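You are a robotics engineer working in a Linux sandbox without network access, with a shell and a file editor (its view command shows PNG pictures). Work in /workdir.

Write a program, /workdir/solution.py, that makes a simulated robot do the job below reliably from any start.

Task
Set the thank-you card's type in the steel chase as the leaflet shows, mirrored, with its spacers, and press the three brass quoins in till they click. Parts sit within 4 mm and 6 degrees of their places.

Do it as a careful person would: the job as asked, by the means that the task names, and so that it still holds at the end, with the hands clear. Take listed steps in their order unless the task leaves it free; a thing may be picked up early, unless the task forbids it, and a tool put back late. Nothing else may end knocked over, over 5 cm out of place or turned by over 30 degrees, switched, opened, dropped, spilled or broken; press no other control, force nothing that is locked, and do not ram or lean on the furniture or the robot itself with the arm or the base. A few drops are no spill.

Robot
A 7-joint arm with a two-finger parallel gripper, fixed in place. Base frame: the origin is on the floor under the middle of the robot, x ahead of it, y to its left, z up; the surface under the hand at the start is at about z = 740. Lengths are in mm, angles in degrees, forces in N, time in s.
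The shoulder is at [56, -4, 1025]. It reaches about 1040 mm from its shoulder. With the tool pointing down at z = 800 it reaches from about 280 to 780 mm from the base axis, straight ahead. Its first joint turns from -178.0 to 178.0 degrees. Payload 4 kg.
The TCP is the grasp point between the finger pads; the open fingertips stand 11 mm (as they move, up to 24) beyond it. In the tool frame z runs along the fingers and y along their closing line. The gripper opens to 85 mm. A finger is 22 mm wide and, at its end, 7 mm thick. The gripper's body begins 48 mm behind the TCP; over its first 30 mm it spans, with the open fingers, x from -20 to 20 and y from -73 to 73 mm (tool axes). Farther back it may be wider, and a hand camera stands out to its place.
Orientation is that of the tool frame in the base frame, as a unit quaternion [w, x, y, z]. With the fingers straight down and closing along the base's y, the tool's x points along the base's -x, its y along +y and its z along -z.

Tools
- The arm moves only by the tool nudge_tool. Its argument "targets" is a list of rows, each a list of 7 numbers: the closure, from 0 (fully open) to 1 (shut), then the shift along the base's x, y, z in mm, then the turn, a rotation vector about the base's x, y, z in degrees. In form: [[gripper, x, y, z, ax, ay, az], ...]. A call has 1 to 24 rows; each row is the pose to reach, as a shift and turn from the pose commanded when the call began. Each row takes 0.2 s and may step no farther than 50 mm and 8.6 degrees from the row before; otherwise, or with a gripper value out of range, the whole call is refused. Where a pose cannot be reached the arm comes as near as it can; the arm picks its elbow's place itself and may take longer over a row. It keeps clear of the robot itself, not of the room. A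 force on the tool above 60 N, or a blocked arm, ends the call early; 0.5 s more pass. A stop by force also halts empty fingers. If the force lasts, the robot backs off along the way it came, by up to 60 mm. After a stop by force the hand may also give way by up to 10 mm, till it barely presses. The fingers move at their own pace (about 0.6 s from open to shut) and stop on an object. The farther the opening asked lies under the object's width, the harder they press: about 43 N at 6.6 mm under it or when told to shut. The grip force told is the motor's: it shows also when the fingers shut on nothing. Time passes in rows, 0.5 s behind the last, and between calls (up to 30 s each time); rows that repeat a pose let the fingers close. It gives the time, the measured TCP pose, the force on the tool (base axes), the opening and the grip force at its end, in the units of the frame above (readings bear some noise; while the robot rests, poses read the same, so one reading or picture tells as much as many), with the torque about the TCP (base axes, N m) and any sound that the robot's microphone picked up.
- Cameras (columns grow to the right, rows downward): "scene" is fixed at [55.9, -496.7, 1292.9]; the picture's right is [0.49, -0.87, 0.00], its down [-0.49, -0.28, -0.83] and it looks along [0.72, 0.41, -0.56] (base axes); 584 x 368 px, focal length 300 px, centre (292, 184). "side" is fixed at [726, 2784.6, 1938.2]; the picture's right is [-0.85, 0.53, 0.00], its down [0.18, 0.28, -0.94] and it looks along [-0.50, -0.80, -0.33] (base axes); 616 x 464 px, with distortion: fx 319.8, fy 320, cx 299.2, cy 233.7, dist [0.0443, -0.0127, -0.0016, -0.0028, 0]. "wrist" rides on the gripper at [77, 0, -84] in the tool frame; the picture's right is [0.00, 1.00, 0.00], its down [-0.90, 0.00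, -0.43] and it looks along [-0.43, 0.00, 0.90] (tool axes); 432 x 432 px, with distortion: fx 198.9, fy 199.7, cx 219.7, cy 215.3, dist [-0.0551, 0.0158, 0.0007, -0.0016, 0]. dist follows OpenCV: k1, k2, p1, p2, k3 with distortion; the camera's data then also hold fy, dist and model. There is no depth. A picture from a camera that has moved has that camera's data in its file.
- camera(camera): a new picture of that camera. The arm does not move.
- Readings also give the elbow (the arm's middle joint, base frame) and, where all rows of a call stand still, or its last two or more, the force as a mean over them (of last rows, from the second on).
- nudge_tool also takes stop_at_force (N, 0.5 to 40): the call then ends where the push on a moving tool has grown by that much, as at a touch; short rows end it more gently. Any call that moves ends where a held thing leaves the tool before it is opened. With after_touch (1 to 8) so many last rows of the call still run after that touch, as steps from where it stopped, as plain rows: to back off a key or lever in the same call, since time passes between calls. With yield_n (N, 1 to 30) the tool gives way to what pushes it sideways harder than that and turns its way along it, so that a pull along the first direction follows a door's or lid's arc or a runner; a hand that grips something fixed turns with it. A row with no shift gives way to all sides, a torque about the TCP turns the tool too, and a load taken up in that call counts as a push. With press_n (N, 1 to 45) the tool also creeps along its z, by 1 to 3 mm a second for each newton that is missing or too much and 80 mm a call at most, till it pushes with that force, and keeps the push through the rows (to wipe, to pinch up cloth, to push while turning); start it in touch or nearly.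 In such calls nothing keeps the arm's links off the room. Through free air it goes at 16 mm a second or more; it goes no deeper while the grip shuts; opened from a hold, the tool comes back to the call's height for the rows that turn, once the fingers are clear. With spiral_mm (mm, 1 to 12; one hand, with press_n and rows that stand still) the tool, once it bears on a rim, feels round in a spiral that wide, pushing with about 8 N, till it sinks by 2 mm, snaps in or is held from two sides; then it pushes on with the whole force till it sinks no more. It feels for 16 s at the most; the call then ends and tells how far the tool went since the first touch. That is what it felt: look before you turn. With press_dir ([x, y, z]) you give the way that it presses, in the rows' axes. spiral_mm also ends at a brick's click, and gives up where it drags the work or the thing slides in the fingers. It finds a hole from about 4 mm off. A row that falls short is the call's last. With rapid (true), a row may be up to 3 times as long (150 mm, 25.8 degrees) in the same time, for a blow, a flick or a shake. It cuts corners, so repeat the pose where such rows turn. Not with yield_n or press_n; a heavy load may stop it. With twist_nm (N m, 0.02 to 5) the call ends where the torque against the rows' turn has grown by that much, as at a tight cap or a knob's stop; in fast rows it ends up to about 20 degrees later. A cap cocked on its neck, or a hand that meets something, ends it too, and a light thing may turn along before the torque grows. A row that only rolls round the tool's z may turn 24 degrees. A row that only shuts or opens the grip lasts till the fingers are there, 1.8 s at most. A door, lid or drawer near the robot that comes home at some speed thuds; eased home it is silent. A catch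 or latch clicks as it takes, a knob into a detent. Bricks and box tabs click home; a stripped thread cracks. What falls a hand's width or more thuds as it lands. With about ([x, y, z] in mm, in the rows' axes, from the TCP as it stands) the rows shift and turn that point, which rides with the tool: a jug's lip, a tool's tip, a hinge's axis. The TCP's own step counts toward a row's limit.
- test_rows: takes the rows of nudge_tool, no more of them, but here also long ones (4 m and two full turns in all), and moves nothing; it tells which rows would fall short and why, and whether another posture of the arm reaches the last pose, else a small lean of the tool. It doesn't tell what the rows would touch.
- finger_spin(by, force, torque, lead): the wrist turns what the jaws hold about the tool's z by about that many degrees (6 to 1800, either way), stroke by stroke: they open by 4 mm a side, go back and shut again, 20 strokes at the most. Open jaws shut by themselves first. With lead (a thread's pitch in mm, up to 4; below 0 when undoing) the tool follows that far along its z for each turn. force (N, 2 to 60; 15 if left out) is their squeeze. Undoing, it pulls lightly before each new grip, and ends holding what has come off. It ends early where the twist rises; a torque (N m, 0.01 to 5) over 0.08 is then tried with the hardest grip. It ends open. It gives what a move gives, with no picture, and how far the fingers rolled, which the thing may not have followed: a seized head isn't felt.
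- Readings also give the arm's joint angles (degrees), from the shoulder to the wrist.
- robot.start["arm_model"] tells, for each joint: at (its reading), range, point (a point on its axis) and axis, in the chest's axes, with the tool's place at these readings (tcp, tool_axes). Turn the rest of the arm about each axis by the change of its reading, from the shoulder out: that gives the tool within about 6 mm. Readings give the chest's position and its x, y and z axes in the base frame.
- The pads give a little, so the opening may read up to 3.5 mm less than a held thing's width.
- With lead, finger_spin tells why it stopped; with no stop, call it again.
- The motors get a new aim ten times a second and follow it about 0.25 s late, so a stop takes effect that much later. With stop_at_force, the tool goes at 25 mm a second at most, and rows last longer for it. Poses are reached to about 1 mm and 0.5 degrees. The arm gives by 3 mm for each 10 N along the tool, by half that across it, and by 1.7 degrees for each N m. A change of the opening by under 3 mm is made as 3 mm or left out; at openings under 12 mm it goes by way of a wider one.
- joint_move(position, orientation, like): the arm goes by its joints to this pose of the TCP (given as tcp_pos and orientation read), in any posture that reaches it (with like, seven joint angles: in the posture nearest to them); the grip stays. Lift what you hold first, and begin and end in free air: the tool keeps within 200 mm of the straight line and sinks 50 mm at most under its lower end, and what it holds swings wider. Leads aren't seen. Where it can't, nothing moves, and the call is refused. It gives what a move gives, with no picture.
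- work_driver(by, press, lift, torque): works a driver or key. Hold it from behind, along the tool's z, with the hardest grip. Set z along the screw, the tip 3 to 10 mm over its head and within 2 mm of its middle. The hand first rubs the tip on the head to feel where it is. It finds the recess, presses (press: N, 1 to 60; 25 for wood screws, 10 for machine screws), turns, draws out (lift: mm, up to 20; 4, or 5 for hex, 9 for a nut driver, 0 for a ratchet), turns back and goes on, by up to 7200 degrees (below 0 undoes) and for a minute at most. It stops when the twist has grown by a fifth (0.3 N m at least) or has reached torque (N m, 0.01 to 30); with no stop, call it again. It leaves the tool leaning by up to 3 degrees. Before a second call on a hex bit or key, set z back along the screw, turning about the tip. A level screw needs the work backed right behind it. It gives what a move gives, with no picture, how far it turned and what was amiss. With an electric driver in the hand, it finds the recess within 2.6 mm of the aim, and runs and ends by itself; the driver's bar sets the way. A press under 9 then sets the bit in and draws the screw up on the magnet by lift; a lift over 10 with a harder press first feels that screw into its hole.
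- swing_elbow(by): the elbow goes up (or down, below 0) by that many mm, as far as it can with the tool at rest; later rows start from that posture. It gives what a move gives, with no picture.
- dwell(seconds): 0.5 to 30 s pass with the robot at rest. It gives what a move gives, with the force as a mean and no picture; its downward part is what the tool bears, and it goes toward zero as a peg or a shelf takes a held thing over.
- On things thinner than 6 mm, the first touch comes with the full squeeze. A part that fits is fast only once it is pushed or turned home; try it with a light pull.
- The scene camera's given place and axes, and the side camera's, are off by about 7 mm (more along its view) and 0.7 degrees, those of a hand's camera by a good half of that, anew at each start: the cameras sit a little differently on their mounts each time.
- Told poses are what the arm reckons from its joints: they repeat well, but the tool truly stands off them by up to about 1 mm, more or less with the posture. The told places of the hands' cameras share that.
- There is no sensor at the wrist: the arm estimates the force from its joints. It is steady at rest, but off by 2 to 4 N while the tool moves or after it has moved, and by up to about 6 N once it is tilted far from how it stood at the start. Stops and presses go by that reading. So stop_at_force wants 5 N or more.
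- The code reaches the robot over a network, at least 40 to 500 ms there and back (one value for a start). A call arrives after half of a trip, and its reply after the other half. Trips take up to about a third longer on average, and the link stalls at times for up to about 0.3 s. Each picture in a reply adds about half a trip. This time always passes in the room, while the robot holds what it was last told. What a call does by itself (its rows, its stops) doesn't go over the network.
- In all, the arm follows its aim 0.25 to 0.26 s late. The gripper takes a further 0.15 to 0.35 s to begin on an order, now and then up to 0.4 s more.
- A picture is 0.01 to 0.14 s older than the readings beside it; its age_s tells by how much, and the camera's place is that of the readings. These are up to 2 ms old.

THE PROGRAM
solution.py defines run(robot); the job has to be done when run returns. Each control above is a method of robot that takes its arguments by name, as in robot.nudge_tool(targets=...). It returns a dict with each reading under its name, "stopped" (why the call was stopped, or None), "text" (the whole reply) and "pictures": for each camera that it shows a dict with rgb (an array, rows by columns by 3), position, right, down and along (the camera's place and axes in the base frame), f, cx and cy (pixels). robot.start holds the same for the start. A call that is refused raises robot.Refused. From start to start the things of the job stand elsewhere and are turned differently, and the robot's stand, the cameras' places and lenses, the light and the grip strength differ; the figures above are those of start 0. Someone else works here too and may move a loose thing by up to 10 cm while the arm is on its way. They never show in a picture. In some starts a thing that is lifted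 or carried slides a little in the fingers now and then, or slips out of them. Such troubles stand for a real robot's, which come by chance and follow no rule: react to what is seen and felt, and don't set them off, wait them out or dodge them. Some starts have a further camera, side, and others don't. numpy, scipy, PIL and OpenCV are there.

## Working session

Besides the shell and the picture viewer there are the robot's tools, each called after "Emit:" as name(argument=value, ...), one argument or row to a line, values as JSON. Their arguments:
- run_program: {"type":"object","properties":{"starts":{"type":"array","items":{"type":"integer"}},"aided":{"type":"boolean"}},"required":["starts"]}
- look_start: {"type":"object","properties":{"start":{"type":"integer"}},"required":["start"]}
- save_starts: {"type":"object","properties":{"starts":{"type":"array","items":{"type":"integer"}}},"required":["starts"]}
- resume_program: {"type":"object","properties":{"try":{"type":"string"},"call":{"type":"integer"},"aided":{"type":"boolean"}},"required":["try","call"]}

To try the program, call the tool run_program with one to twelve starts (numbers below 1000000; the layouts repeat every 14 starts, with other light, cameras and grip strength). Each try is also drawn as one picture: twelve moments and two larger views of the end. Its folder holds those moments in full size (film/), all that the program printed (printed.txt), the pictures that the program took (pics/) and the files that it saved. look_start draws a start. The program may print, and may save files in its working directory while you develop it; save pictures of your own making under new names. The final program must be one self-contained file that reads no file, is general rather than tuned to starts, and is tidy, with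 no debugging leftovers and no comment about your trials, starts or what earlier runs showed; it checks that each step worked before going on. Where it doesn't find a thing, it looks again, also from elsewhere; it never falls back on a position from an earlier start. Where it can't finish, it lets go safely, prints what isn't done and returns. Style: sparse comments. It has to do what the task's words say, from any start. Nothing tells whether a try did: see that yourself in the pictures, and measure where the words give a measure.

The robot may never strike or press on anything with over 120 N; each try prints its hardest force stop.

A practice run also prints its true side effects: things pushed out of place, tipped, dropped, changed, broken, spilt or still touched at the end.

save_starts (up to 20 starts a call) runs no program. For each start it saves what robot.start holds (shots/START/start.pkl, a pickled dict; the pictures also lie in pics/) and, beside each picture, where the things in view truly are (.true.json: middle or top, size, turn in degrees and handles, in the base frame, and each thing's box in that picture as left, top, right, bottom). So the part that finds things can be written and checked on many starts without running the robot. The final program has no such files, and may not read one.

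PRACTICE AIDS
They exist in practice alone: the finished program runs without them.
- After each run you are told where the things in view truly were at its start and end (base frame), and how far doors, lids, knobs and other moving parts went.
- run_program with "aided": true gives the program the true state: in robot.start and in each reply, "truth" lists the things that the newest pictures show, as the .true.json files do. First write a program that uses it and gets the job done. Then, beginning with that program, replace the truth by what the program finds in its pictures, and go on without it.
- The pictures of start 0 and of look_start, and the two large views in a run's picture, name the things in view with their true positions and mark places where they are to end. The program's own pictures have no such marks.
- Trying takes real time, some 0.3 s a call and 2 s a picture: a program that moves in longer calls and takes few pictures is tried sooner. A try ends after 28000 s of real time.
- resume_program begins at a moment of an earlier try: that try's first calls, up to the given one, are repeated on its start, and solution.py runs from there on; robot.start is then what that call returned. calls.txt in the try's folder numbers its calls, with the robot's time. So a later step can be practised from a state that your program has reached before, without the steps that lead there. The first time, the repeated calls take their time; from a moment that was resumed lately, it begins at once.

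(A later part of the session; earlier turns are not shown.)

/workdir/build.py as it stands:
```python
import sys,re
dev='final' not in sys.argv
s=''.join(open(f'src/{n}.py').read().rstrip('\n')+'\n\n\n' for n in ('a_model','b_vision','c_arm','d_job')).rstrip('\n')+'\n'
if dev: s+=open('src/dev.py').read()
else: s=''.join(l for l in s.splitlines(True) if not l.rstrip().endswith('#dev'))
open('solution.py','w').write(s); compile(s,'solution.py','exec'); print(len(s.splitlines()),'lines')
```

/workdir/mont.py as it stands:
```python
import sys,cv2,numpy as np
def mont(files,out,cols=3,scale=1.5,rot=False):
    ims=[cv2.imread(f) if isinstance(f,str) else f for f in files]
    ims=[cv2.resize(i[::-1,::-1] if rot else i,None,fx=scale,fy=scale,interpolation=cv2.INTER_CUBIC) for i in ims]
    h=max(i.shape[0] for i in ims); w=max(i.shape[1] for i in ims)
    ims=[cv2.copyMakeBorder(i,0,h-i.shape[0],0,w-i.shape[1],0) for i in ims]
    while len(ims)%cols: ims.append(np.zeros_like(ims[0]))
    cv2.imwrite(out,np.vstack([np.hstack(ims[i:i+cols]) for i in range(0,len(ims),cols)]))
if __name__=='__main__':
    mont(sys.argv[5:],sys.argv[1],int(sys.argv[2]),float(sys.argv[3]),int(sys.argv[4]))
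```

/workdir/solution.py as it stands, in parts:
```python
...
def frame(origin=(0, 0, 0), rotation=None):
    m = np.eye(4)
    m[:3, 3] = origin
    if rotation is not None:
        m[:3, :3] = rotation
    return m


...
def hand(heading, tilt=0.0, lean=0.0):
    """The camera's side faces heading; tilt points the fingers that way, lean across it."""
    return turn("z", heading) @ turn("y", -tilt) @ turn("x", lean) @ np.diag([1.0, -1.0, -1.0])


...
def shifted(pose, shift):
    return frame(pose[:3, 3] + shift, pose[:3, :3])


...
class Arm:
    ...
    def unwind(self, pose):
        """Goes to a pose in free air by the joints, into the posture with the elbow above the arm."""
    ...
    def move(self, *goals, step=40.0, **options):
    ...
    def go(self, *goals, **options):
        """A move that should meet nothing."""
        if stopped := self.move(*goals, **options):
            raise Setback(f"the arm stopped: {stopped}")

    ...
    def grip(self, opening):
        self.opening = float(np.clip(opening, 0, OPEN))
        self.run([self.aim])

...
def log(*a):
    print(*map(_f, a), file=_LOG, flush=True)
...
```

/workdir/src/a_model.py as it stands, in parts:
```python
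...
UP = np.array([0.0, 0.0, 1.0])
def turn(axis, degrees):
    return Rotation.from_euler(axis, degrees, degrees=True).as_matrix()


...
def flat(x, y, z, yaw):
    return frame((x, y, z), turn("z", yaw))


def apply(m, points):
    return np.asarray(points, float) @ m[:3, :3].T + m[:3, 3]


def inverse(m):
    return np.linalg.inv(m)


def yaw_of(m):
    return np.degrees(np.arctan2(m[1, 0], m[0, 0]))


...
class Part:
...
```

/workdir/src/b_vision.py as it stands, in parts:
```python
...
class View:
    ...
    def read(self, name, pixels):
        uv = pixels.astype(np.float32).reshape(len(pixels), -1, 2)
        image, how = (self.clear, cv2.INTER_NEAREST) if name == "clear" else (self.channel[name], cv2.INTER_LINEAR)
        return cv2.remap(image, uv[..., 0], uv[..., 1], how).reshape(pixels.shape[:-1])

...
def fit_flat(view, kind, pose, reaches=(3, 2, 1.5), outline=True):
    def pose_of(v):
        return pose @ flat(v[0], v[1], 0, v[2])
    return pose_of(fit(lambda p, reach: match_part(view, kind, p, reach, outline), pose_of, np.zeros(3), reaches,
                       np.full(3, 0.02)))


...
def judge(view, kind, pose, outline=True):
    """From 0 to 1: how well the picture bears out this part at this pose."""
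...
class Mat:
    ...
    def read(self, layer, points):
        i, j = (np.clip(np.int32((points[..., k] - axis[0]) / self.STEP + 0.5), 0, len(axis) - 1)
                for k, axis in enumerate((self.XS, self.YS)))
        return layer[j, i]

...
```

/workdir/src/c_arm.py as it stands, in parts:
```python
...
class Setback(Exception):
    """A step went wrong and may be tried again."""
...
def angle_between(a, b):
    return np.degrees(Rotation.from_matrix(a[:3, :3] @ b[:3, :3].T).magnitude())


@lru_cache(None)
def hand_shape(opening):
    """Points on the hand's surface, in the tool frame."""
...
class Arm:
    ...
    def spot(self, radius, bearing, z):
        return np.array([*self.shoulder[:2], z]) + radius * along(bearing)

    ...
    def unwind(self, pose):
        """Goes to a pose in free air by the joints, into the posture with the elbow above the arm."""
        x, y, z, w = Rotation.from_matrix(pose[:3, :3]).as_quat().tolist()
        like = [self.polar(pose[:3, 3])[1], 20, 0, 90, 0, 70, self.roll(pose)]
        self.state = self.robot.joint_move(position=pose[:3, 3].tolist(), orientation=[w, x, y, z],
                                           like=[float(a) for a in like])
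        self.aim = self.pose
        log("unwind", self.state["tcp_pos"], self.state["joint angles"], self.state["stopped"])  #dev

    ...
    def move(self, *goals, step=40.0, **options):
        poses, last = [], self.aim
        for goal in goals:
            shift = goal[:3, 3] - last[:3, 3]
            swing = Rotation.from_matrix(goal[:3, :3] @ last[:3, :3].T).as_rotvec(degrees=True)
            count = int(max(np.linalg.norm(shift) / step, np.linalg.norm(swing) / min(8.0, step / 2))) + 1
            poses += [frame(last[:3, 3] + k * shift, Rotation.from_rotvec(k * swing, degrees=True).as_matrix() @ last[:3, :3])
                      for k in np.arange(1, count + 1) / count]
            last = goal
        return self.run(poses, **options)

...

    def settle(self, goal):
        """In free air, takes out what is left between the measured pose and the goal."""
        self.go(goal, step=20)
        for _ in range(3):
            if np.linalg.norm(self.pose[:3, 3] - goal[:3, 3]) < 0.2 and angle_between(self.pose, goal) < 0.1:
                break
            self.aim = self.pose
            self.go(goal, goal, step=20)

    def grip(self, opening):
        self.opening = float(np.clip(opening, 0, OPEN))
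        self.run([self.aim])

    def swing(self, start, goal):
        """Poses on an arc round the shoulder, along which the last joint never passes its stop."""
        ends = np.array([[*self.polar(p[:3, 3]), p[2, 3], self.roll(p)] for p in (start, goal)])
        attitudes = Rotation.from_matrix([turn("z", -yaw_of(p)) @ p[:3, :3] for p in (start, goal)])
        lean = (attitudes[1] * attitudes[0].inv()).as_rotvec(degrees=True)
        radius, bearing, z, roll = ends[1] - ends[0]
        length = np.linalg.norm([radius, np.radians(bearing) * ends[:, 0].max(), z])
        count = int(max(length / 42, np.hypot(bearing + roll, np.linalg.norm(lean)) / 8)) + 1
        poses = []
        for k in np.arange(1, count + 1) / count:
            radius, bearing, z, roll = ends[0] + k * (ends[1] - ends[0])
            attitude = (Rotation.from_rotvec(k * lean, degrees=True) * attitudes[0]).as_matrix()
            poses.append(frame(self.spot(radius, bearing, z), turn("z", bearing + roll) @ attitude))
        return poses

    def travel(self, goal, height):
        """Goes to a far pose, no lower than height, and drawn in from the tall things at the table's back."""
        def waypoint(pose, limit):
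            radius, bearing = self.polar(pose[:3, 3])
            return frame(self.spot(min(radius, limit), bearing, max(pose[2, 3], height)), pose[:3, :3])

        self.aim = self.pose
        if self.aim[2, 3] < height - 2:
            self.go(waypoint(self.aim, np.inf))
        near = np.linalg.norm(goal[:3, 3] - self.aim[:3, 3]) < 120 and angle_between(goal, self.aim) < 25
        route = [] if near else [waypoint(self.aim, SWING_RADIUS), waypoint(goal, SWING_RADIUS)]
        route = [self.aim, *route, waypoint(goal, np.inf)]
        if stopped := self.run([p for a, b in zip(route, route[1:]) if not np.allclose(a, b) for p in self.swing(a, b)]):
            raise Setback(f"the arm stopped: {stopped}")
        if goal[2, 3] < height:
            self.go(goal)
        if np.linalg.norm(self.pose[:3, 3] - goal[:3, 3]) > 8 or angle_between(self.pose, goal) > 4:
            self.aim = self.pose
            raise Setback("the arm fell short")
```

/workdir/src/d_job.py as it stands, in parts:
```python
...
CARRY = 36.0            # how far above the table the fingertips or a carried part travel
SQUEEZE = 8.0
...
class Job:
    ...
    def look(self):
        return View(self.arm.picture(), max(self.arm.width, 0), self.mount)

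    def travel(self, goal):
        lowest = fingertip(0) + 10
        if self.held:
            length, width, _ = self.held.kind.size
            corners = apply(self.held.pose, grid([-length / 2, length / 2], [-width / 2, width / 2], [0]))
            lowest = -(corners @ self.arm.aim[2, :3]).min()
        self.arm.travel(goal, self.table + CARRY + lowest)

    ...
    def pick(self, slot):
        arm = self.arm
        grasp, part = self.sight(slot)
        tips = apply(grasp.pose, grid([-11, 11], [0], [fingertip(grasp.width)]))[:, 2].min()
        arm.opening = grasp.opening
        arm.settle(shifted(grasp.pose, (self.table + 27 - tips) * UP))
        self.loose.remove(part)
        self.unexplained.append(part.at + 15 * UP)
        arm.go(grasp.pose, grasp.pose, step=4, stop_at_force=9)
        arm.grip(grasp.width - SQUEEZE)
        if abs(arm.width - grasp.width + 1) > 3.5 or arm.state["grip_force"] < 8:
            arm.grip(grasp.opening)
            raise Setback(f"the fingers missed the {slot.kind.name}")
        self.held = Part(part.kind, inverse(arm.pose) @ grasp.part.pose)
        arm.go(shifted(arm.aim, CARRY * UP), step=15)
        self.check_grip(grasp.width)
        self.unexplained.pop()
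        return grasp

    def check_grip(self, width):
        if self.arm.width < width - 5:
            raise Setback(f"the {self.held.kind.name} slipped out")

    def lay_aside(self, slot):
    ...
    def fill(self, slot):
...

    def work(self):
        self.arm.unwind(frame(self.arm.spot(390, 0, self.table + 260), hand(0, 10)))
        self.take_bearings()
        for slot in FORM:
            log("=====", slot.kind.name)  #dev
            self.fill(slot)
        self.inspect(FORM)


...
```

Emit:
run_program(
  starts=[0],
)

```text
start 0: the program ran to its end; ended at 119 s after 47 calls; force stops 0; side effects: none; picture: runs/008_start0/film.png
truly, at the start (base frame, mm): steel chase middle [446.0, 35.0, 749.0], turned -41.0 degrees; wide dark spacer middle [750.0, -139.0, 747.0], turned 110.0 degrees; narrow dark spacer middle [592.0, -192.0, 747.0], turned 4.0 degrees; wide pale spacer middle [547.0, -511.0, 747.0], turned -32.0 degrees; letter t type middle [560.0, 488.0, 752.0], turned -46.0 degrees; letter h type middle [625.0, 246.0, 752.0], turned -108.0 degrees; letter a type middle [696.0, 74.0, 752.0], turned -14.0 degrees; letter n type middle [620.0, 375.0, 752.0], turned -11.0 degrees; letter k type middle [762.0, 79.0, 752.0], turned 93.0 degrees; narrow pale spacer middle [608.0, -272.0, 747.0], turned 4.0 degrees; heart ornament middle [472.0, 318.0, 752.0], turned 144.0 degrees; letter y type middle [659.0, -96.0, 752.0], turned 155.0 degrees; letter o type middle [750.0, 171.0, 752.0], turned -109.0 degrees; letter u type middle [785.0, 379.0, 752.0], turned -134.0 degrees; heart ornament middle [732.0, 279.0, 752.0], turned 90.0 degrees; narrow pale spacer middle [553.0, -357.0, 747.0], turned -22.0 degrees
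truly, at the end (base frame, mm): steel chase middle [446.0, 35.0, 749.0], turned -41.0 degrees; wide dark spacer middle [764.0, -206.0, 747.0], turned 109.0 degrees; narrow dark spacer middle [592.0, -192.0, 747.0], turned 4.0 degrees; wide pale spacer middle [547.0, -511.0, 747.0], turned -32.0 degrees; letter t type middle [560.0, 488.0, 752.0], turned -46.0 degrees; letter h type middle [625.0, 246.0, 752.0], turned -108.0 degrees; letter a type middle [696.0, 74.0, 752.0], turned -14.0 degrees; letter n type middle [620.0, 375.0, 752.0], turned -11.0 degrees; letter k type middle [762.0, 79.0, 752.0], turned 93.0 degrees; narrow pale spacer middle [608.0, -272.0, 747.0], turned 4.0 degrees; heart ornament middle [472.0, 318.0, 752.0], turned 144.0 degrees; letter y type middle [659.0, -96.0, 752.0], turned 155.0 degrees; letter o type middle [750.0, 171.0, 752.0], turned -109.0 degrees; letter u type middle [785.0, 379.0, 752.0], turned -134.0 degrees; heart ornament middle [732.0, 279.0, 752.0], turned 90.0 degrees; narrow pale spacer middle [553.0, -357.0, 747.0], turned -22.0 degrees
Not done: the fingers missed the wide dark spacer
```

```bash
cd /workdir && wc -l src/*; cut -c1-330 runs/008_start0/dev.txt | tail -32; python3 mont.py v/a.png 3 1.2 0 runs/008_start0/mat1.png $(ls runs/008_start0/pics/*wrist.png | tail -2)
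```

```text
  180 src/a_model.py
  470 src/b_vision.py
  166 src/c_arm.py
  482 src/d_job.py
   27 src/dev.py
 1325 total
   . 21.1 6  [543.4 235.8 937.7] err [-1.7 1.5 -0.1] 0.22 F [-0.7 0 -0.5] w 14.1 0 j [9 29 -25 94 19 45 -16] 
   . 23.8 6  [597.8 0 937.7] err [0 -0.9 0.5] 0.26 F [-1.2 0.3 0.9] w 14.1 0 j [-13 28 -19 94 14 44 -11] 
   . 27.6 8  [754.6 -173.2 926.1] err [0.7 -0.3 0] 0.45 F [-0.8 0 0.1] w 14.1 0.1 j [-20 41 -10 81 16 24 -12] 
   . 31.6 13  [608.4 -460.2 926.1] err [0.8 1.1 -0.2] 0.5 F [0 -0.7 0.8] w 14.1 0 j [-44 41 -8 81 14 24 -11] 
   . 34.5 7  [391.1 -423.9 937.7] err [-0.6 0.2 0.3] 0.7 F [-0.4 0.4 -0.3] w 14.1 0 j [-59 27 -10 95 6 43 -4] 
   . 37.1 6  [543.4 -235.8 937.7] err [-0.1 -0.1 0.7] 0.66 F [-1.8 0.5 0.5] w 14.1 0.1 j [-37 28 -16 94 13 44 -11] 
   . 41 9  [232.8 -299.5 944.8] err [0.2 -0.4 -1] 0.47 F [0.7 1 0.7] w 14.1 0.1 j [-66 8 -6 120 0 44 0] 
   . 44.2 5  [359.4 -172.9 944.8] err [-0.4 -1.3 0.6] 0.23 F [-0.7 0.5 0.9] w 14.1 0.1 j [-47 8 -19 120 4 45 -4] 
   . 48 10  [462.8 99 872.7] err [0.7 0.8 -0.8] 0.38 F [-1.3 -0.3 0.8] w 14.1 0 j [34 31 21 102 -2 54 -119] 
   . 51.2 9  [384.4 83.1 834.7] err [-0.2 -0.4 0.1] 0.43 F [-0.3 0 0.7] w 14.1 0 j [11 24 -4 124 3 32 -51] 
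   . 54.4 8  [409.3 21.2 893.6] err [-0.2 0.5 0.6] 0.35 F [-1.3 -0.1 0.6] w 14.1 0.1 j [-46 15 -48 133 8 19 20] 
   . 58.4 12  [478.2 -22.1 848.3] err [0.3 -0.5 -0.2] 0.41 F [-0.7 1 0.9] w 14.1 0.1 j [-41 46 -57 104 40 57 84] 
chase [446.43 35.09 740.68] -40.26 [3.46 0.18 1.05 0.03 -0.53 0.08] 0.99
   . 62.9 14  [446.4 35.1 809.7] err [-0.6 -0.2 -0.1] 0.41 F [-0.5 0 -0.4] w 14.1 0.1 j [-9 33 -20 116 20 34 -19] 
   . 64.1 1  [446.4 35.1 776.5] err [-1.1 0.1 -0.5] 0.35 F [-2.1 -0.1 0.1] w 14.1 0 j [-7 37 -17 117 22 28 -21] 
   . 67.4 17 {'stop_at_force': 5} [446.4 35.1 760.5] err [-0.6 -0.3 7.7] 0.35 F [-0.7 0.1 0.6] w 14.1 0.1 j [-6 38 -16 117 23 27 -22] stopped in row 12: the force on the tool changed by as much as was asked; the commanded pose now lies on the row's line, as far along as the tool got
   . 68.5 1  [446.4 35.1 806.5] err [0.1 0.4 -0] 0.16 F [-1.2 0.8 -1] w 14.1 0.1 j [-9 34 -20 116 19 34 -19] 
chase [446.43 35.09 740.34] -40.26 [3.47 0 1.36 0.05 -0.53 0.09] 740.34
stock 17 ['heart(471,318,144;0.98)', 'T(560,488,-46;0.98)', 'O(751,172,71;0.97)', 'H(625,246,72;0.96)', 'heart(732,280,91;0.99)', 'N(620,374,169;0.96)', 'wide dark spa(751,-140,110;1.00)', 'Y(660,-97,156;0.98)', 'A(696,74,-14;0.97)', 'K(762,79,93;0.97)', 'quoin(783,-365,46;0.96)', 'quoin(877,-251,12;0.95)', 'quoin(694,-453,138;0
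===== wide dark spacer
grasp wide dark spacer [750.89 -139.6] 110.04 score 1 exact True cost 2.93 tilt 0 roll -58.54 skew 0 open 39 room 12
   . 100.2 1  [446.5 35.5 810] err [-0.4 -0.2 -0.1] 0.26 F [-0.9 1.2 -1.6] w 39.1 0.1 j [-9 33 -20 116 19 34 -18] 
   . 104.5 13  [750.9 -139.6 847.8] err [0.4 0.2 0.3] 0.54 F [-0.5 0.3 -0.2] w 39.1 0 j [-11 69 2 24 -2 87 -58] 
grasp wide dark spacer [749.97 -139.75] 110.27 score 1 exact True cost 2.91 tilt 0 roll -58.28 skew 0 open 39 room 12
   . 109.3 3  [750 -139.8 790.8] err [0.3 0.9 0.8] 0.52 F [-0.8 -0.3 1.1] w 39.1 0 j [-11 71 2 30 -2 79 -58] 
   . 110.6 2  [750 -139.8 790.8] err [-0.6 -0.5 -0.8] 0.18 F [-0.4 0.1 0.9] w 39.1 0 j [-11 70 2 32 -2 78 -58] 
   . 111.8 2  [750 -139.8 790.8] err [0.9 0.5 0.4] 0.41 F [0.4 0.1 -0.9] w 39.1 0.1 j [-11 70 2 32 -2 78 -58] 
   . 113.1 2  [750 -139.8 790.8] err [-0.8 0.2 -0] 0.37 F [-0.7 -0.2 0] w 39.1 0.1 j [-11 70 2 33 -2 77 -58] 
   . 115.2 6 {'stop_at_force': 9} [750 -139.8 772.8] err [-0.1 -0.2 4.3] 0.18 F [-1.9 0.6 6.2] w 39.5 1.6 j [-11 71 2 33 -2 76 -58] 
   . 116.9 1  [750 -139.8 772.8] err [1.8 -0.3 6.2] 0.42 F [-0.2 1 5.7] w 17.3 0 j [-11 71 2 33 -2 76 -58] mean force: [-1.01, 0.82, 6.16]
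   . 118.9 1  [750 -139.8 772.8] err [1.6 -0.2 6.2] 0.42 F [-0.6 1.1 -0.7] w 39.5 0.2 j [-11 71 2 33 -2 76 -58] mean force: [-0.65, 1.15, -0.59]
setback the fingers missed the wide dark spacer
```

View /workdir/v/a.png

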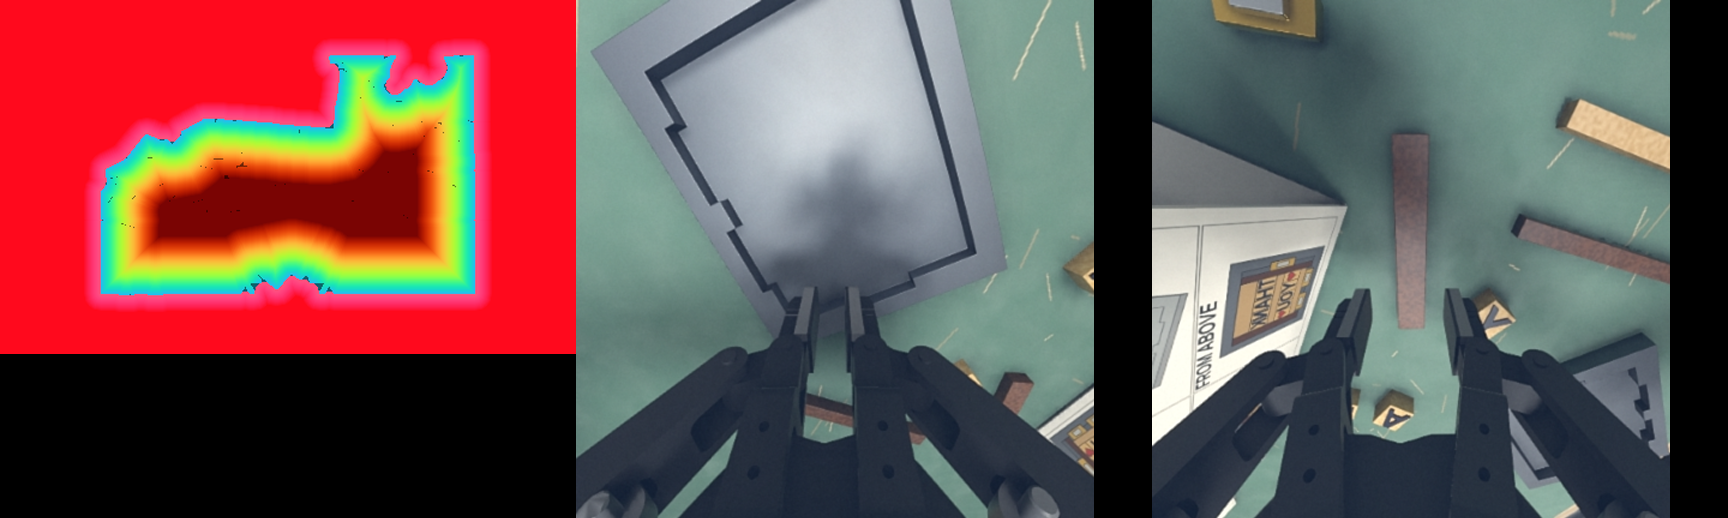

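```bash
cd /workdir && python3 build.py && cat >> solution.py <<'E'

def run(robot):
    arm=Arm(robot)
    g=frame([560,-100,800],hand(-40))
    arm.unwind(shifted(g,[0,0,100])); arm.go(g)
    for _ in range(3): arm.run([arm.aim]*2)
    for d in ([1,0,0],[0,0,0],[1,0,0],[-1,0,0],[0,0,0],[0.5,0,0],[-0.5,0,0],[0,1,0],[0,-1,0],[0,0,1],[0,0,-1],[0,0,0],[3,0,0],[-3,0,0],[0,3,0],[0,-3,0],[0,0,-10],[0,0,10],[0,0,-10]):
        log('step',d); arm.run([shifted(arm.aim,d)]*2)
    for d in ([0,0,30],[0,0,-30],[30,0,0],[-30,0,0],[0,30,0],[0,-30,0]):
        log('slow',d); arm.move(shifted(arm.aim,d),step=3); arm.run([arm.aim]*3)
    for w in (40,34,37,20,9,14,20,4,12,16): log('open',w); arm.grip(w)
E
```

```text
1324 lines
```

Emit:
run_program(
  starts=[0],
  aided=true,
)

```text
start 0: the program ran to its end; ended at 81 s after 46 calls; force stops 0; side effects: none; picture: runs/009_start0/film.png
truly, at the start (base frame, mm): steel chase middle [446.0, 35.0, 749.0], turned -41.0 degrees; wide dark spacer middle [750.0, -139.0, 747.0], turned 110.0 degrees; narrow dark spacer middle [592.0, -192.0, 747.0], turned 4.0 degrees; wide pale spacer middle [547.0, -511.0, 747.0], turned -32.0 degrees; letter t type middle [560.0, 488.0, 752.0], turned -46.0 degrees; letter h type middle [625.0, 246.0, 752.0], turned -108.0 degrees; letter a type middle [696.0, 74.0, 752.0], turned -14.0 degrees; letter n type middle [620.0, 375.0, 752.0], turned -11.0 degrees; letter k type middle [762.0, 79.0, 752.0], turned 93.0 degrees; narrow pale spacer middle [608.0, -272.0, 747.0], turned 4.0 degrees; heart ornament middle [472.0, 318.0, 752.0], turned 144.0 degrees; letter y type middle [659.0, -96.0, 752.0], turned 155.0 degrees; letter o type middle [750.0, 171.0, 752.0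], turned -109.0 degrees; letter u type middle [785.0, 379.0, 752.0], turned -134.0 degrees; heart ornament middle [732.0, 279.0, 752.0], turned 90.0 degrees; narrow pale spacer middle [553.0, -357.0, 747.0], turned -22.0 degrees
truly, at the end (base frame, mm): steel chase middle [446.0, 35.0, 749.0], turned -41.0 degrees; wide dark spacer middle [750.0, -139.0, 747.0], turned 110.0 degrees; narrow dark spacer middle [592.0, -192.0, 747.0], turned 4.0 degrees; wide pale spacer middle [547.0, -511.0, 747.0], turned -32.0 degrees; letter t type middle [560.0, 488.0, 752.0], turned -46.0 degrees; letter h type middle [625.0, 246.0, 752.0], turned -108.0 degrees; letter a type middle [696.0, 74.0, 752.0], turned -14.0 degrees; letter n type middle [620.0, 375.0, 752.0], turned -11.0 degrees; letter k type middle [762.0, 79.0, 752.0], turned 93.0 degrees; narrow pale spacer middle [608.0, -272.0, 747.0], turned 4.0 degrees; heart ornament middle [472.0, 318.0, 752.0], turned 144.0 degrees; letter y type middle [659.0, -96.0, 752.0], turned 155.0 degrees; letter o type middle [750.0, 171.0, 752.0], turned -109.0 degrees; letter u type middle [785.0, 379.0, 752.0], turned -134.0 degrees; heart ornament middle [732.0, 279.0, 752.0], turned 90.0 degrees; narrow pale spacer middle [553.0, -357.0, 747.0], turned -22.0 degrees
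```

```bash
cd /workdir && cat $(ls -d runs/* | tail -1)/dev.txt | sed 's/ j \[.*//' | paste -s | sed 's/\t   \./ ./g; s/\t/\n/g'
```

```text
unwind [559.9 -100 900.1] [-9.1 34.7 3.8 86.1 -2.5 59.3 -26.7] None . 10.4 3  [560 -100 800] err [0.2 -0.1 0.3] 0.18 F [-0.6 -0.7 1.3] w 85.1 0 . 11.7 2  [560 -100 800] err [0 0 -0.1] 0.13 F [-0.4 -0.7 0.3] w 85.1 0.1 . 13 2  [560 -100 800] err [0 0 0] 0.13 F [-0.3 -0.7 0.3] w 85.1 0.1 . 14.2 2  [560 -100 800] err [0 0 0] 0.13 F [-0.4 -0.7 0.2] w 85.1 0.1
step [1 0 0] . 15.5 2  [561 -100 800] err [-0.6 0 -0.1] 0.38 F [0.4 -0.6 0] w 85.1 0.1
step [0 0 0] . 16.8 2  [561 -100 800] err [-0.5 0 0.2] 0.38 F [0.3 -0.6 -0.1] w 85.1 0
step [1 0 0] . 18 2  [562 -100 800] err [0 -0.3 -0.1] 0.38 F [-0.2 -0.9 0.2] w 85.1 0
step [-1 0 0] . 19.3 2  [561 -100 800] err [-0.3 0 0.1] 0.38 F [0.1 -1.2 -0.3] w 85.1 0.1
step [0 0 0] . 20.6 2  [561 -100 800] err [-0.3 0.1 0] 0.38 F [0.1 -1.1 -0.3] w 85.1 0.2
step [0.5 0 0] . 21.8 2  [561.5 -100 800] err [0.2 0.5 0] 0.38 F [-0.4 -1.1 -0.1] w 85.1 0
step [-0.5 0 0] . 23.1 2  [561 -100 800] err [-0.2 -0.1 0.1] 0.38 F [-0.3 -1 -0.2] w 85.1 0.1
step [0 1 0] . 24.4 2  [561 -99 800] err [0 0.5 0.1] 0.38 F [-0.7 -0.8 -0.6] w 85.1 0
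step [0 -1 0] . 25.7 2  [561 -100 800] err [0 -0.3 0.2] 0.38 F [-1 -0.8 -0.6] w 85.1 0
step [0 0 1] . 26.9 2  [561 -100 801] err [-0.2 -0.2 -0.1] 0.38 F [-0.6 -1.4 -0.5] w 85.1 0.1
step [0 0 -1] . 28.2 2  [561 -100 800] err [-0.1 -0.3 0.4] 0.38 F [-0.8 -0.9 -0.2] w 85.1 0.1
step [0 0 0] . 29.5 2  [561 -100 800] err [-0.1 -0.3 0.5] 0.38 F [-0.8 -0.9 -0.1] w 85.1 0.1
step [3 0 0] . 30.8 2  [564 -100 800] err [0.2 0.8 0] 0.38 F [-1 -0.2 -1] w 85.1 0.1
step [-3 0 0] . 32 2  [561 -100 800] err [0.7 0.6 -0.1] 0.38 F [-0.5 -0.1 -0.7] w 85.1 0
step [0 3 0] . 33.3 2  [561 -97 800] err [0.2 0 -0.1] 0.38 F [-0.3 -0.3 -1] w 85.1 0.1
step [0 -3 0] . 34.5 2  [561 -100 800] err [0.1 -0.1 0.1] 0.38 F [-0.3 -0.2 -0.3] w 85.1 0.1
step [0 0 -10] . 35.8 2  [561 -100 790] err [-0.5 0.2 0.1] 0.38 F [-1.4 0.6 0] w 85.1 0.1
step [0 0 10] . 37.1 2  [561 -100 800] err [0.3 0 0] 0.38 F [-0.8 -0.8 -0.9] w 85.1 0
step [0 0 -10] . 38.3 2  [561 -100 790] err [0.3 0 -0.3] 0.38 F [-1.1 -0.9 0.9] w 85.1 0.1
slow [0 0 30] . 41.4 11  [561 -100 820] err [-0.4 0.4 -0.1] 0.38 F [0.3 0.8 -0.2] w 85.1 0 . 42.9 3  [561 -100 820] err [-0.5 0.4 -0.4] 0.38 F [0.4 0.8 -0.2] w 85.1 0
slow [0 0 -30] . 46 11  [561 -100 790] err [0.2 -0.2 -0.3] 0.38 F [-0.1 0.1 1.2] w 85.1 0.1 . 47.4 3  [561 -100 790] err [0.3 -0.3 0.1] 0.38 F [-0.1 0.1 1.2] w 85.1 0
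slow [30 0 0] . 50.5 11  [591 -100 790] err [-0.1 0 -0.4] 0.38 F [0.6 -0.4 -0.9] w 85.1 0 . 52 3  [591 -100 790] err [-0.1 -0.1 -0.2] 0.38 F [0.6 -0.4 -0.9] w 85.1 0
slow [-30 0 0] . 55 11  [561 -100 790] err [0.3 -0.6 0.5] 0.38 F [-1.5 0.8 0.5] w 85.1 0.1 . 56.5 3  [561 -100 790] err [0.2 -0.4 0.1] 0.38 F [-1.6 0.8 0.4] w 85.1 0.1
slow [0 30 0] . 59.6 11  [561 -70 790] err [-0.3 0.2 -0.7] 0.41 F [-2.4 0.5 -0.5] w 85.1 0.1 . 61 3  [561 -70 790] err [-0.1 0 -0.3] 0.38 F [-2.1 0.6 -0.3] w 85.1 0
slow [0 -30 0] . 64.1 11  [561 -100 790] err [0 -0.3 0] 0.38 F [-1.7 0.5 0.5] w 85.1 0.2 . 65.6 3  [561 -100 790] err [0 0 0] 0.38 F [-1.6 0.5 0.5] w 85.1 0
open 40 . 67.3 1  [561 -100 790] err [0 0 0] 0.38 F [-1.7 0.5 0.5] w 39.5 0
open 34 . 68.7 1  [561 -100 790] err [0 0 0] 0.38 F [-1.7 0.5 0.4] w 33.6 0.1
open 37 . 70.3 1  [561 -100 790] err [0 0 0] 0.38 F [-1.6 0.5 0.5] w 36.9 0.1
open 20 . 71.7 1  [561 -100 790] err [0 0 0] 0.38 F [-1.7 0.5 0.5] w 19.6 0
open 9 . 73.2 1  [561 -100 790] err [0 0 0] 0.38 F [-1.7 0.6 0.5] w 9.7 0
open 14 . 74.7 1  [561 -100 790] err [0 0 0] 0.38 F [-1.7 0.6 0.4] w 13.7 0
open 20 . 76 1  [561 -100 790] err [0 0 0] 0.38 F [-1.6 0.6 0.5] w 19.6 0.1
open 4 . 77.4 1  [561 -100 790] err [0 0 0] 0.38 F [-1.6 0.6 0.5] w 3.2 0.1
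open 12 . 78.9 1  [561 -100 790] err [0 0 0] 0.38 F [-1.6 0.6 0.4] w 12.3 0.1
open 16 . 80.4 1  [561 -100 790] err [0 0 0] 0.38 F [-1.6 0.6 0.4] w 16.3 0
```

```bash
cd /workdir && python3 - <<'E'
s=open('src/c_arm.py').read()
a=s.index('    def settle('); b=s.index('    def grip(')
s=s[:a]+'''    def settle(self, goal):
        """Ends a move in free air, and takes out the lasting share of what is left to the goal."""
        self.go(goal, step=20)
        for _ in range(3):
            miss = np.linalg.norm(self.pose[:3, 3] - goal[:3, 3])
            self.aim = between(self.aim, self.pose, 0.35 if miss < 1.5 else 0.8)
            if miss < 0.9:
                break
            self.go(goal)

'''+s[b:]
s=s.replace('''@lru_cache(None)
def hand_shape''','''def between(a, b, share):
    swing = Rotation.from_matrix(b[:3, :3] @ a[:3, :3].T).as_rotvec()
    return frame(a[:3, 3] + share * (b[:3, 3] - a[:3, 3]), Rotation.from_rotvec(share * swing).as_matrix() @ a[:3, :3])


@lru_cache(None)
def hand_shape''')
a=s.index('            shift = goal[:3, 3] - last'); b=s.index('            last = goal')
s=s[:a]+'''            count = 1 + int(max(np.linalg.norm(goal[:3, 3] - last[:3, 3]) / step, angle_between(goal, last) / min(8, step / 2)))
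            poses += [between(last, goal, k / count) for k in range(1, count + 1)]
'''+s[b:]
a=s.index('        attitudes = Rotation'); b=s.index('    def travel(')
s=s[:a]+'''        attitudes = [frame(rotation=turn("z", -yaw_of(p)) @ p[:3, :3]) for p in (start, goal)]
        radius, bearing, z, roll = ends[1] - ends[0]
        length = np.linalg.norm([radius, np.radians(bearing) * ends[:, 0].max(), z])
        count = 1 + int(max(length / 42, np.hypot(bearing + roll, angle_between(*attitudes)) / 8))
        poses = []
        for share in np.arange(1, count + 1) / count:
            radius, bearing, z, roll = ends[0] + share * (ends[1] - ends[0])
            poses.append(flat(*self.spot(radius, bearing, z), bearing + roll) @ between(*attitudes, share))
        return poses

'''+s[b:]
s=s.replace('''        self.aim = self.pose
        if self.aim[2, 3] < height - 2:''','''        if self.aim[2, 3] < height - 2:''')
s=s.replace('''            raise Setback("the arm fell short")
''','''            raise Setback("the arm fell short")
        self.aim = between(self.aim, self.pose, 0.25)
''')
open('src/c_arm.py','w').write(s)
s=open('src/d_job.py').read()
a=s.index('        arm.go(grasp.pose, grasp.pose, step=4'); b=s.index('    def check_grip(')
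s=s[:a]+'''        arm.go(grasp.pose, step=4, stop_at_force=7)
        if arm.pose[2, 3] > grasp.pose[2, 3] + 2.2:
            raise Setback("a finger came down on something")
        arm.grip(grasp.width - SQUEEZE)
        view = self.look()
        pose = fit_flat(view, part.kind, grasp.part.pose, (3, 2, 1.5) if grasp.exact else (12, 6, 3, 2), outline=False)
        score = judge(view, part.kind, pose, outline=False)
        log("gripped", apply(inverse(grasp.part.pose), pose[:3, 3]), yaw_of(inverse(grasp.part.pose) @ pose), score)  #dev
        if abs(arm.width - grasp.width + 1) > 3.5 or score < 0.7:
            raise Setback(f"the fingers missed the {slot.kind.name}")
        self.held = Part(part.kind, inverse(arm.pose) @ pose)
        arm.go(shifted(arm.aim, CARRY * UP), step=15)
        self.check_grip(grasp.width)
        self.unexplained.pop()
        return grasp

'''+s[b:]
s=s.replace('''    def work(self):''','''    def recover(self, slot):
        """Frees the hand after a setback."""
        arm = self.arm
        if self.held and arm.width > arm.opening + 3:
            arm.move(shifted(arm.aim, 20 * UP), step=10)
            self.lay_aside(slot)
            return
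        self.held = None
        if arm.width > arm.opening + 3:
            arm.grip(arm.width + 10)
        arm.move(shifted(arm.aim, 40 * UP), step=10)

    def work(self):''')
s=s.replace('''            self.fill(slot)
''','''            for attempt in range(4):
                try:
                    self.fill(slot)
                    break
                except Setback as setback:
                    log("SETBACK", setback)  #dev
                    print("setback", slot.kind.name, setback)  #dev
                    if attempt == 3:
                        raise
                    self.recover(slot)
''')
open('src/d_job.py','w').write(s)
E
python3 build.py
cat > lg.sh <<'E'
#!/bin/bash
# usage: lg.sh dir  -> dev log without plain moves
grep -v '^   \.' $1/dev.txt | cut -c1-${2:-200}
E
chmod +x lg.sh
```

```text
1351 lines
```

Emit:
run_program(
  starts=[0],
)

```text
start 0: the program ran to its end; ended at 578 s after 332 calls; force stops 0; side effects: none; picture: runs/010_start0/film.png
truly, at the start (base frame, mm): steel chase middle [446.0, 35.0, 749.0], turned -41.0 degrees; wide dark spacer middle [750.0, -139.0, 747.0], turned 110.0 degrees; narrow dark spacer middle [592.0, -192.0, 747.0], turned 4.0 degrees; wide pale spacer middle [547.0, -511.0, 747.0], turned -32.0 degrees; letter t type middle [560.0, 488.0, 752.0], turned -46.0 degrees; letter h type middle [625.0, 246.0, 752.0], turned -108.0 degrees; letter a type middle [696.0, 74.0, 752.0], turned -14.0 degrees; letter n type middle [620.0, 375.0, 752.0], turned -11.0 degrees; letter k type middle [762.0, 79.0, 752.0], turned 93.0 degrees; narrow pale spacer middle [608.0, -272.0, 747.0], turned 4.0 degrees; heart ornament middle [472.0, 318.0, 752.0], turned 144.0 degrees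; letter y type middle [659.0, -96.0, 752.0], turned 155.0 degrees; letter o type middle [750.0, 171.0, 752.0], turned -109.0 degrees; letter u type middle [785.0, 379.0, 752.0], turned -134.0 degrees; heart ornament middle [732.0, 279.0, 752.0], turned 90.0 degrees; narrow pale spacer middle [553.0, -357.0, 747.0], turned -22.0 degrees
truly, at the end (base frame, mm): steel chase middle [446.0, 35.0, 749.0], turned -41.0 degrees; wide dark spacer middle [377.0, 96.0, 751.0], turned -131.0 degrees; narrow dark spacer middle [592.0, -192.0, 747.0], turned 4.0 degrees; wide pale spacer middle [487.0, 89.0, 751.0], turned -40.0 degrees; letter t type middle [560.0, 488.0, 752.0], turned -46.0 degrees; letter h type middle [625.0, 246.0, 752.0], turned -108.0 degrees; letter a type middle [696.0, 74.0, 752.0], turned -14.0 degrees; letter n type middle [620.0, 375.0, 752.0], turned -11.0 degrees; letter k type middle [524.0, 189.0, 752.0], turned -18.0 degrees; narrow pale spacer middle [608.0, -272.0, 747.0], turned 4.0 degrees; heart ornament middle [472.0, 318.0, 752.0], turned 144.0 degrees; letter y type middle [659.0, -96.0, 752.0], turned 155.0 degrees; letter o type middle [750.0, 171.0, 752.0], turned -109.0 degrees; letter u type middle [785.0, 379.0, 752.0], turned -134.0 degrees; heart ornament middle [732.0, 279.0, 752.0], turned 90.0 degrees; narrow pale spacer middle [553.0, -357.0, 747.0], turned -22.0 degrees
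setback K no steady hold on the K
setback K no steady hold on the K
setback K no steady hold on the K
setback K no steady hold on the K
Not done: no steady hold on the K
```

```bash
cd /workdir && ./lg.sh runs/010_start0 | head -64; python3 mont.py v/a.png 4 1 0 $(ls runs/010_start0/pics/*wrist.png | sed -n 19,34p)
```

```text
unwind [450.5 -0.3 1000.2] [-18.5 8.4 -20.8 108 4.2 54.1 -4.1] None
chase [446.35 35.19 741.19] -40.22 [4.03 0.57 0.69 -0.04 -0.4 0.17] 0.99
chase [446.37 35.2 740.24] -40.2 [4.06 0.09 1.54 0.02 -0.4 0.19] 740.24
stock 17 ['heart(471,318,144;0.98)', 'T(560,489,-45;0.98)', 'O(751,172,71;0.98)', 'H(625,246,72;0.95)', 'heart(732,280,91;0.99)', 'N(620,375,169;0.96)', 'Y(660,-96,156;0.97)', 'A(696,74,-14;0.98)', 'K
===== wide dark spacer
grasp wide dark spacer [749.7 -138.53] 110.33 score 1 exact True cost 2.92 tilt 0 roll -58.31 skew 0 open 39 room 12.79
grasp wide dark spacer [749.9 -139.86] 110.29 score 1 exact True cost 2.91 tilt 0 roll -58.25 skew 0 open 39 room 12.79
gripped [0.2 0.01 0] 0.17 0.75
held wide dark spacer [0.29 0 -0.49] 0.85 0.78
follow [0.57 -0.04 0] -0.04 1
part at [3.6 0.44 15.88] [-3.21 0.34 -0.21] F [0.19 -2.85 0.9]
part at [3.46 0.18 6.9] [-0.13 0.17 0.25] F [-1.07 -0.12 -0.3]
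part at [-0.46 -0.17 6.7] [-0.07 0.02 -0.01] F [2.32 -0.26 -1]
follow [-1.12 0.44 0] 0.08 0.99
inspect wide dark spacer [0.04 -0.87] 0.09 1
===== wide pale spacer
grasp wide pale spacer [547.75 -510.35] 148.18 score 1 exact True cost 2.6 tilt 0 roll 14.47 skew 0 open 48 room 40.79
grasp wide pale spacer [547.24 -511.29] 148.15 score 1 exact True cost 2.6 tilt 0 roll 14.52 skew 0 open 48 room 40.79
gripped [0.41 0.93 0] 0.26 1
held wide pale spacer [-0.74 -0 -0.26] 0.51 0.92
follow [0.98 -0.84 0] -0.09 0.96
part at [0.07 -3.84 7.4] [-0.08 -0.15 -0.25] F [1.09 0.26 -0.5]
part at [-0.01 -0.5 7.21] [-0.33 -0.12 0] F [2.77 -2.5 -0.1]
follow [0.02 0.56 0] -0.03 0.99
inspect wide pale spacer [-0.6 -0.52] 0.25 1
===== K
grasp K [761.96 79.84] 93.42 score 0.97 exact True cost 7.35 tilt 0 roll 86.93 skew 0 open 50 room 7.25
grasp K [762.59 78.83] 93.42 score 0.98 exact False cost 28.53 tilt 25 roll -2.98 skew 0 open 42 room 11.2
grasp K [762.25 78.76] 93.34 score 0.96 exact False cost 28.54 tilt 25 roll -3.06 skew 0 open 42 room 11.2
gripped [-1.1 0.41 0] 0.26 0.76
grasp K [739.33 -23.78] 88.41 score 0.8 exact True cost 4.52 tilt 0 roll 90.41 skew 0 open 56 room 24
grasp K [740.25 -23.49] 88.5 score 0.96 exact True cost 4.52 tilt 0 roll 90.47 skew 0 open 56 room 24
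gripped [-0.01 -1.07 0] 0.46 0.91
held K [4.88 0 5.29] 0.96 0.84
follow [-0.24 -0.06 0] -0.07 1
grasp K [523.21 187.57] -17.61 score 0.8 exact True cost 2.8 tilt 0 roll -39.66 skew 0 open 56 room 23.14
grasp K [524.66 187.9] -17.83 score 0.97 exact True cost 2.8 tilt 0 roll -39.84 skew 0 open 56 room 24.32
gripped [-0.6 -0.49 0] 0.35 0.86
held K [2.2 0 3.5] 2.33 0.84
follow [0.21 -0.15 0] 0.02 1
grasp K [523.97 187.52] -17.48 score 0.8 exact True cost 2.8 tilt 0 roll -39.49 skew 0 open 56 room 23.77
grasp K [524.3 187.97] -17.2 score 0.96 exact True cost 2.8 tilt 0 roll -39.24 skew 0 open 56 room 24.35
gripped [-0.05 -1.49 0] -0.17 0.85
held K [3.4 -0 5.39] 1.59 0.82
follow [-0.34 -0.03 0] -0.01 1
SETBACK no steady hold on the K
grasp K [523.91 187.51] -18.18 score 0.8 exact True cost 2.8 tilt 0 roll -40.18 skew 0 open 56 room 23.72
grasp K [524.34 188.46] -17.92 score 0.97 exact True cost 2.8 tilt 0 roll -40.01 skew 0 open 56 room 24.73
gripped [-0.3 -0.69 0] -0.23 0.86
held K [3.3 -0 4.27] 1.78 0.84
follow [0.17 0.03 0] -0.01 1
grasp K [523.42 187.07] -18.51 score 0.8 exact True cost 2.8 tilt 0 roll -40.49 skew 0 open 56 room 23
grasp K [523.99 187.74] -17.92 score 0.95 exact True cost 2.8 tilt 0 roll -39.95 skew 0 open 56 room 23.91
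gripped [-0.02 -0.87 0] -0.19 0.84
held K [2.27 0 3.44] 2.72 0.83
follow [-0.01 0.18 0] -0.01 0.99
grasp K [523.29 187.68] -18.35 score 0.8 exact True cost 2.8 tilt 0 roll -40.4 skew 0 open 56 room 23.21
grasp K [523.3 187.76] -18.08 score 0.96 exact True cost 2.8 tilt 0 roll -40.14 skew 0 open 56 room 23.3
gripped [-0.25 -0.97 0] -0.3 0.87
held K [3.71 0 5.01] 1.55 0.83
follow [-0.08 -0.13 0] -0.01 0.98
grasp K [523.98 187.59] -18.25 score 0.8 exact True cost 2.8 tilt 0 roll -40.26 skew 0 open 56 room 23.72
grasp K [524.25 187.86] -17.83 score 0.96 exact True cost 2.8 tilt 0 roll -39.85 skew 0 open 56 room 24.12
gripped [-0.32 -0.93 0] 0.2 0.85
```

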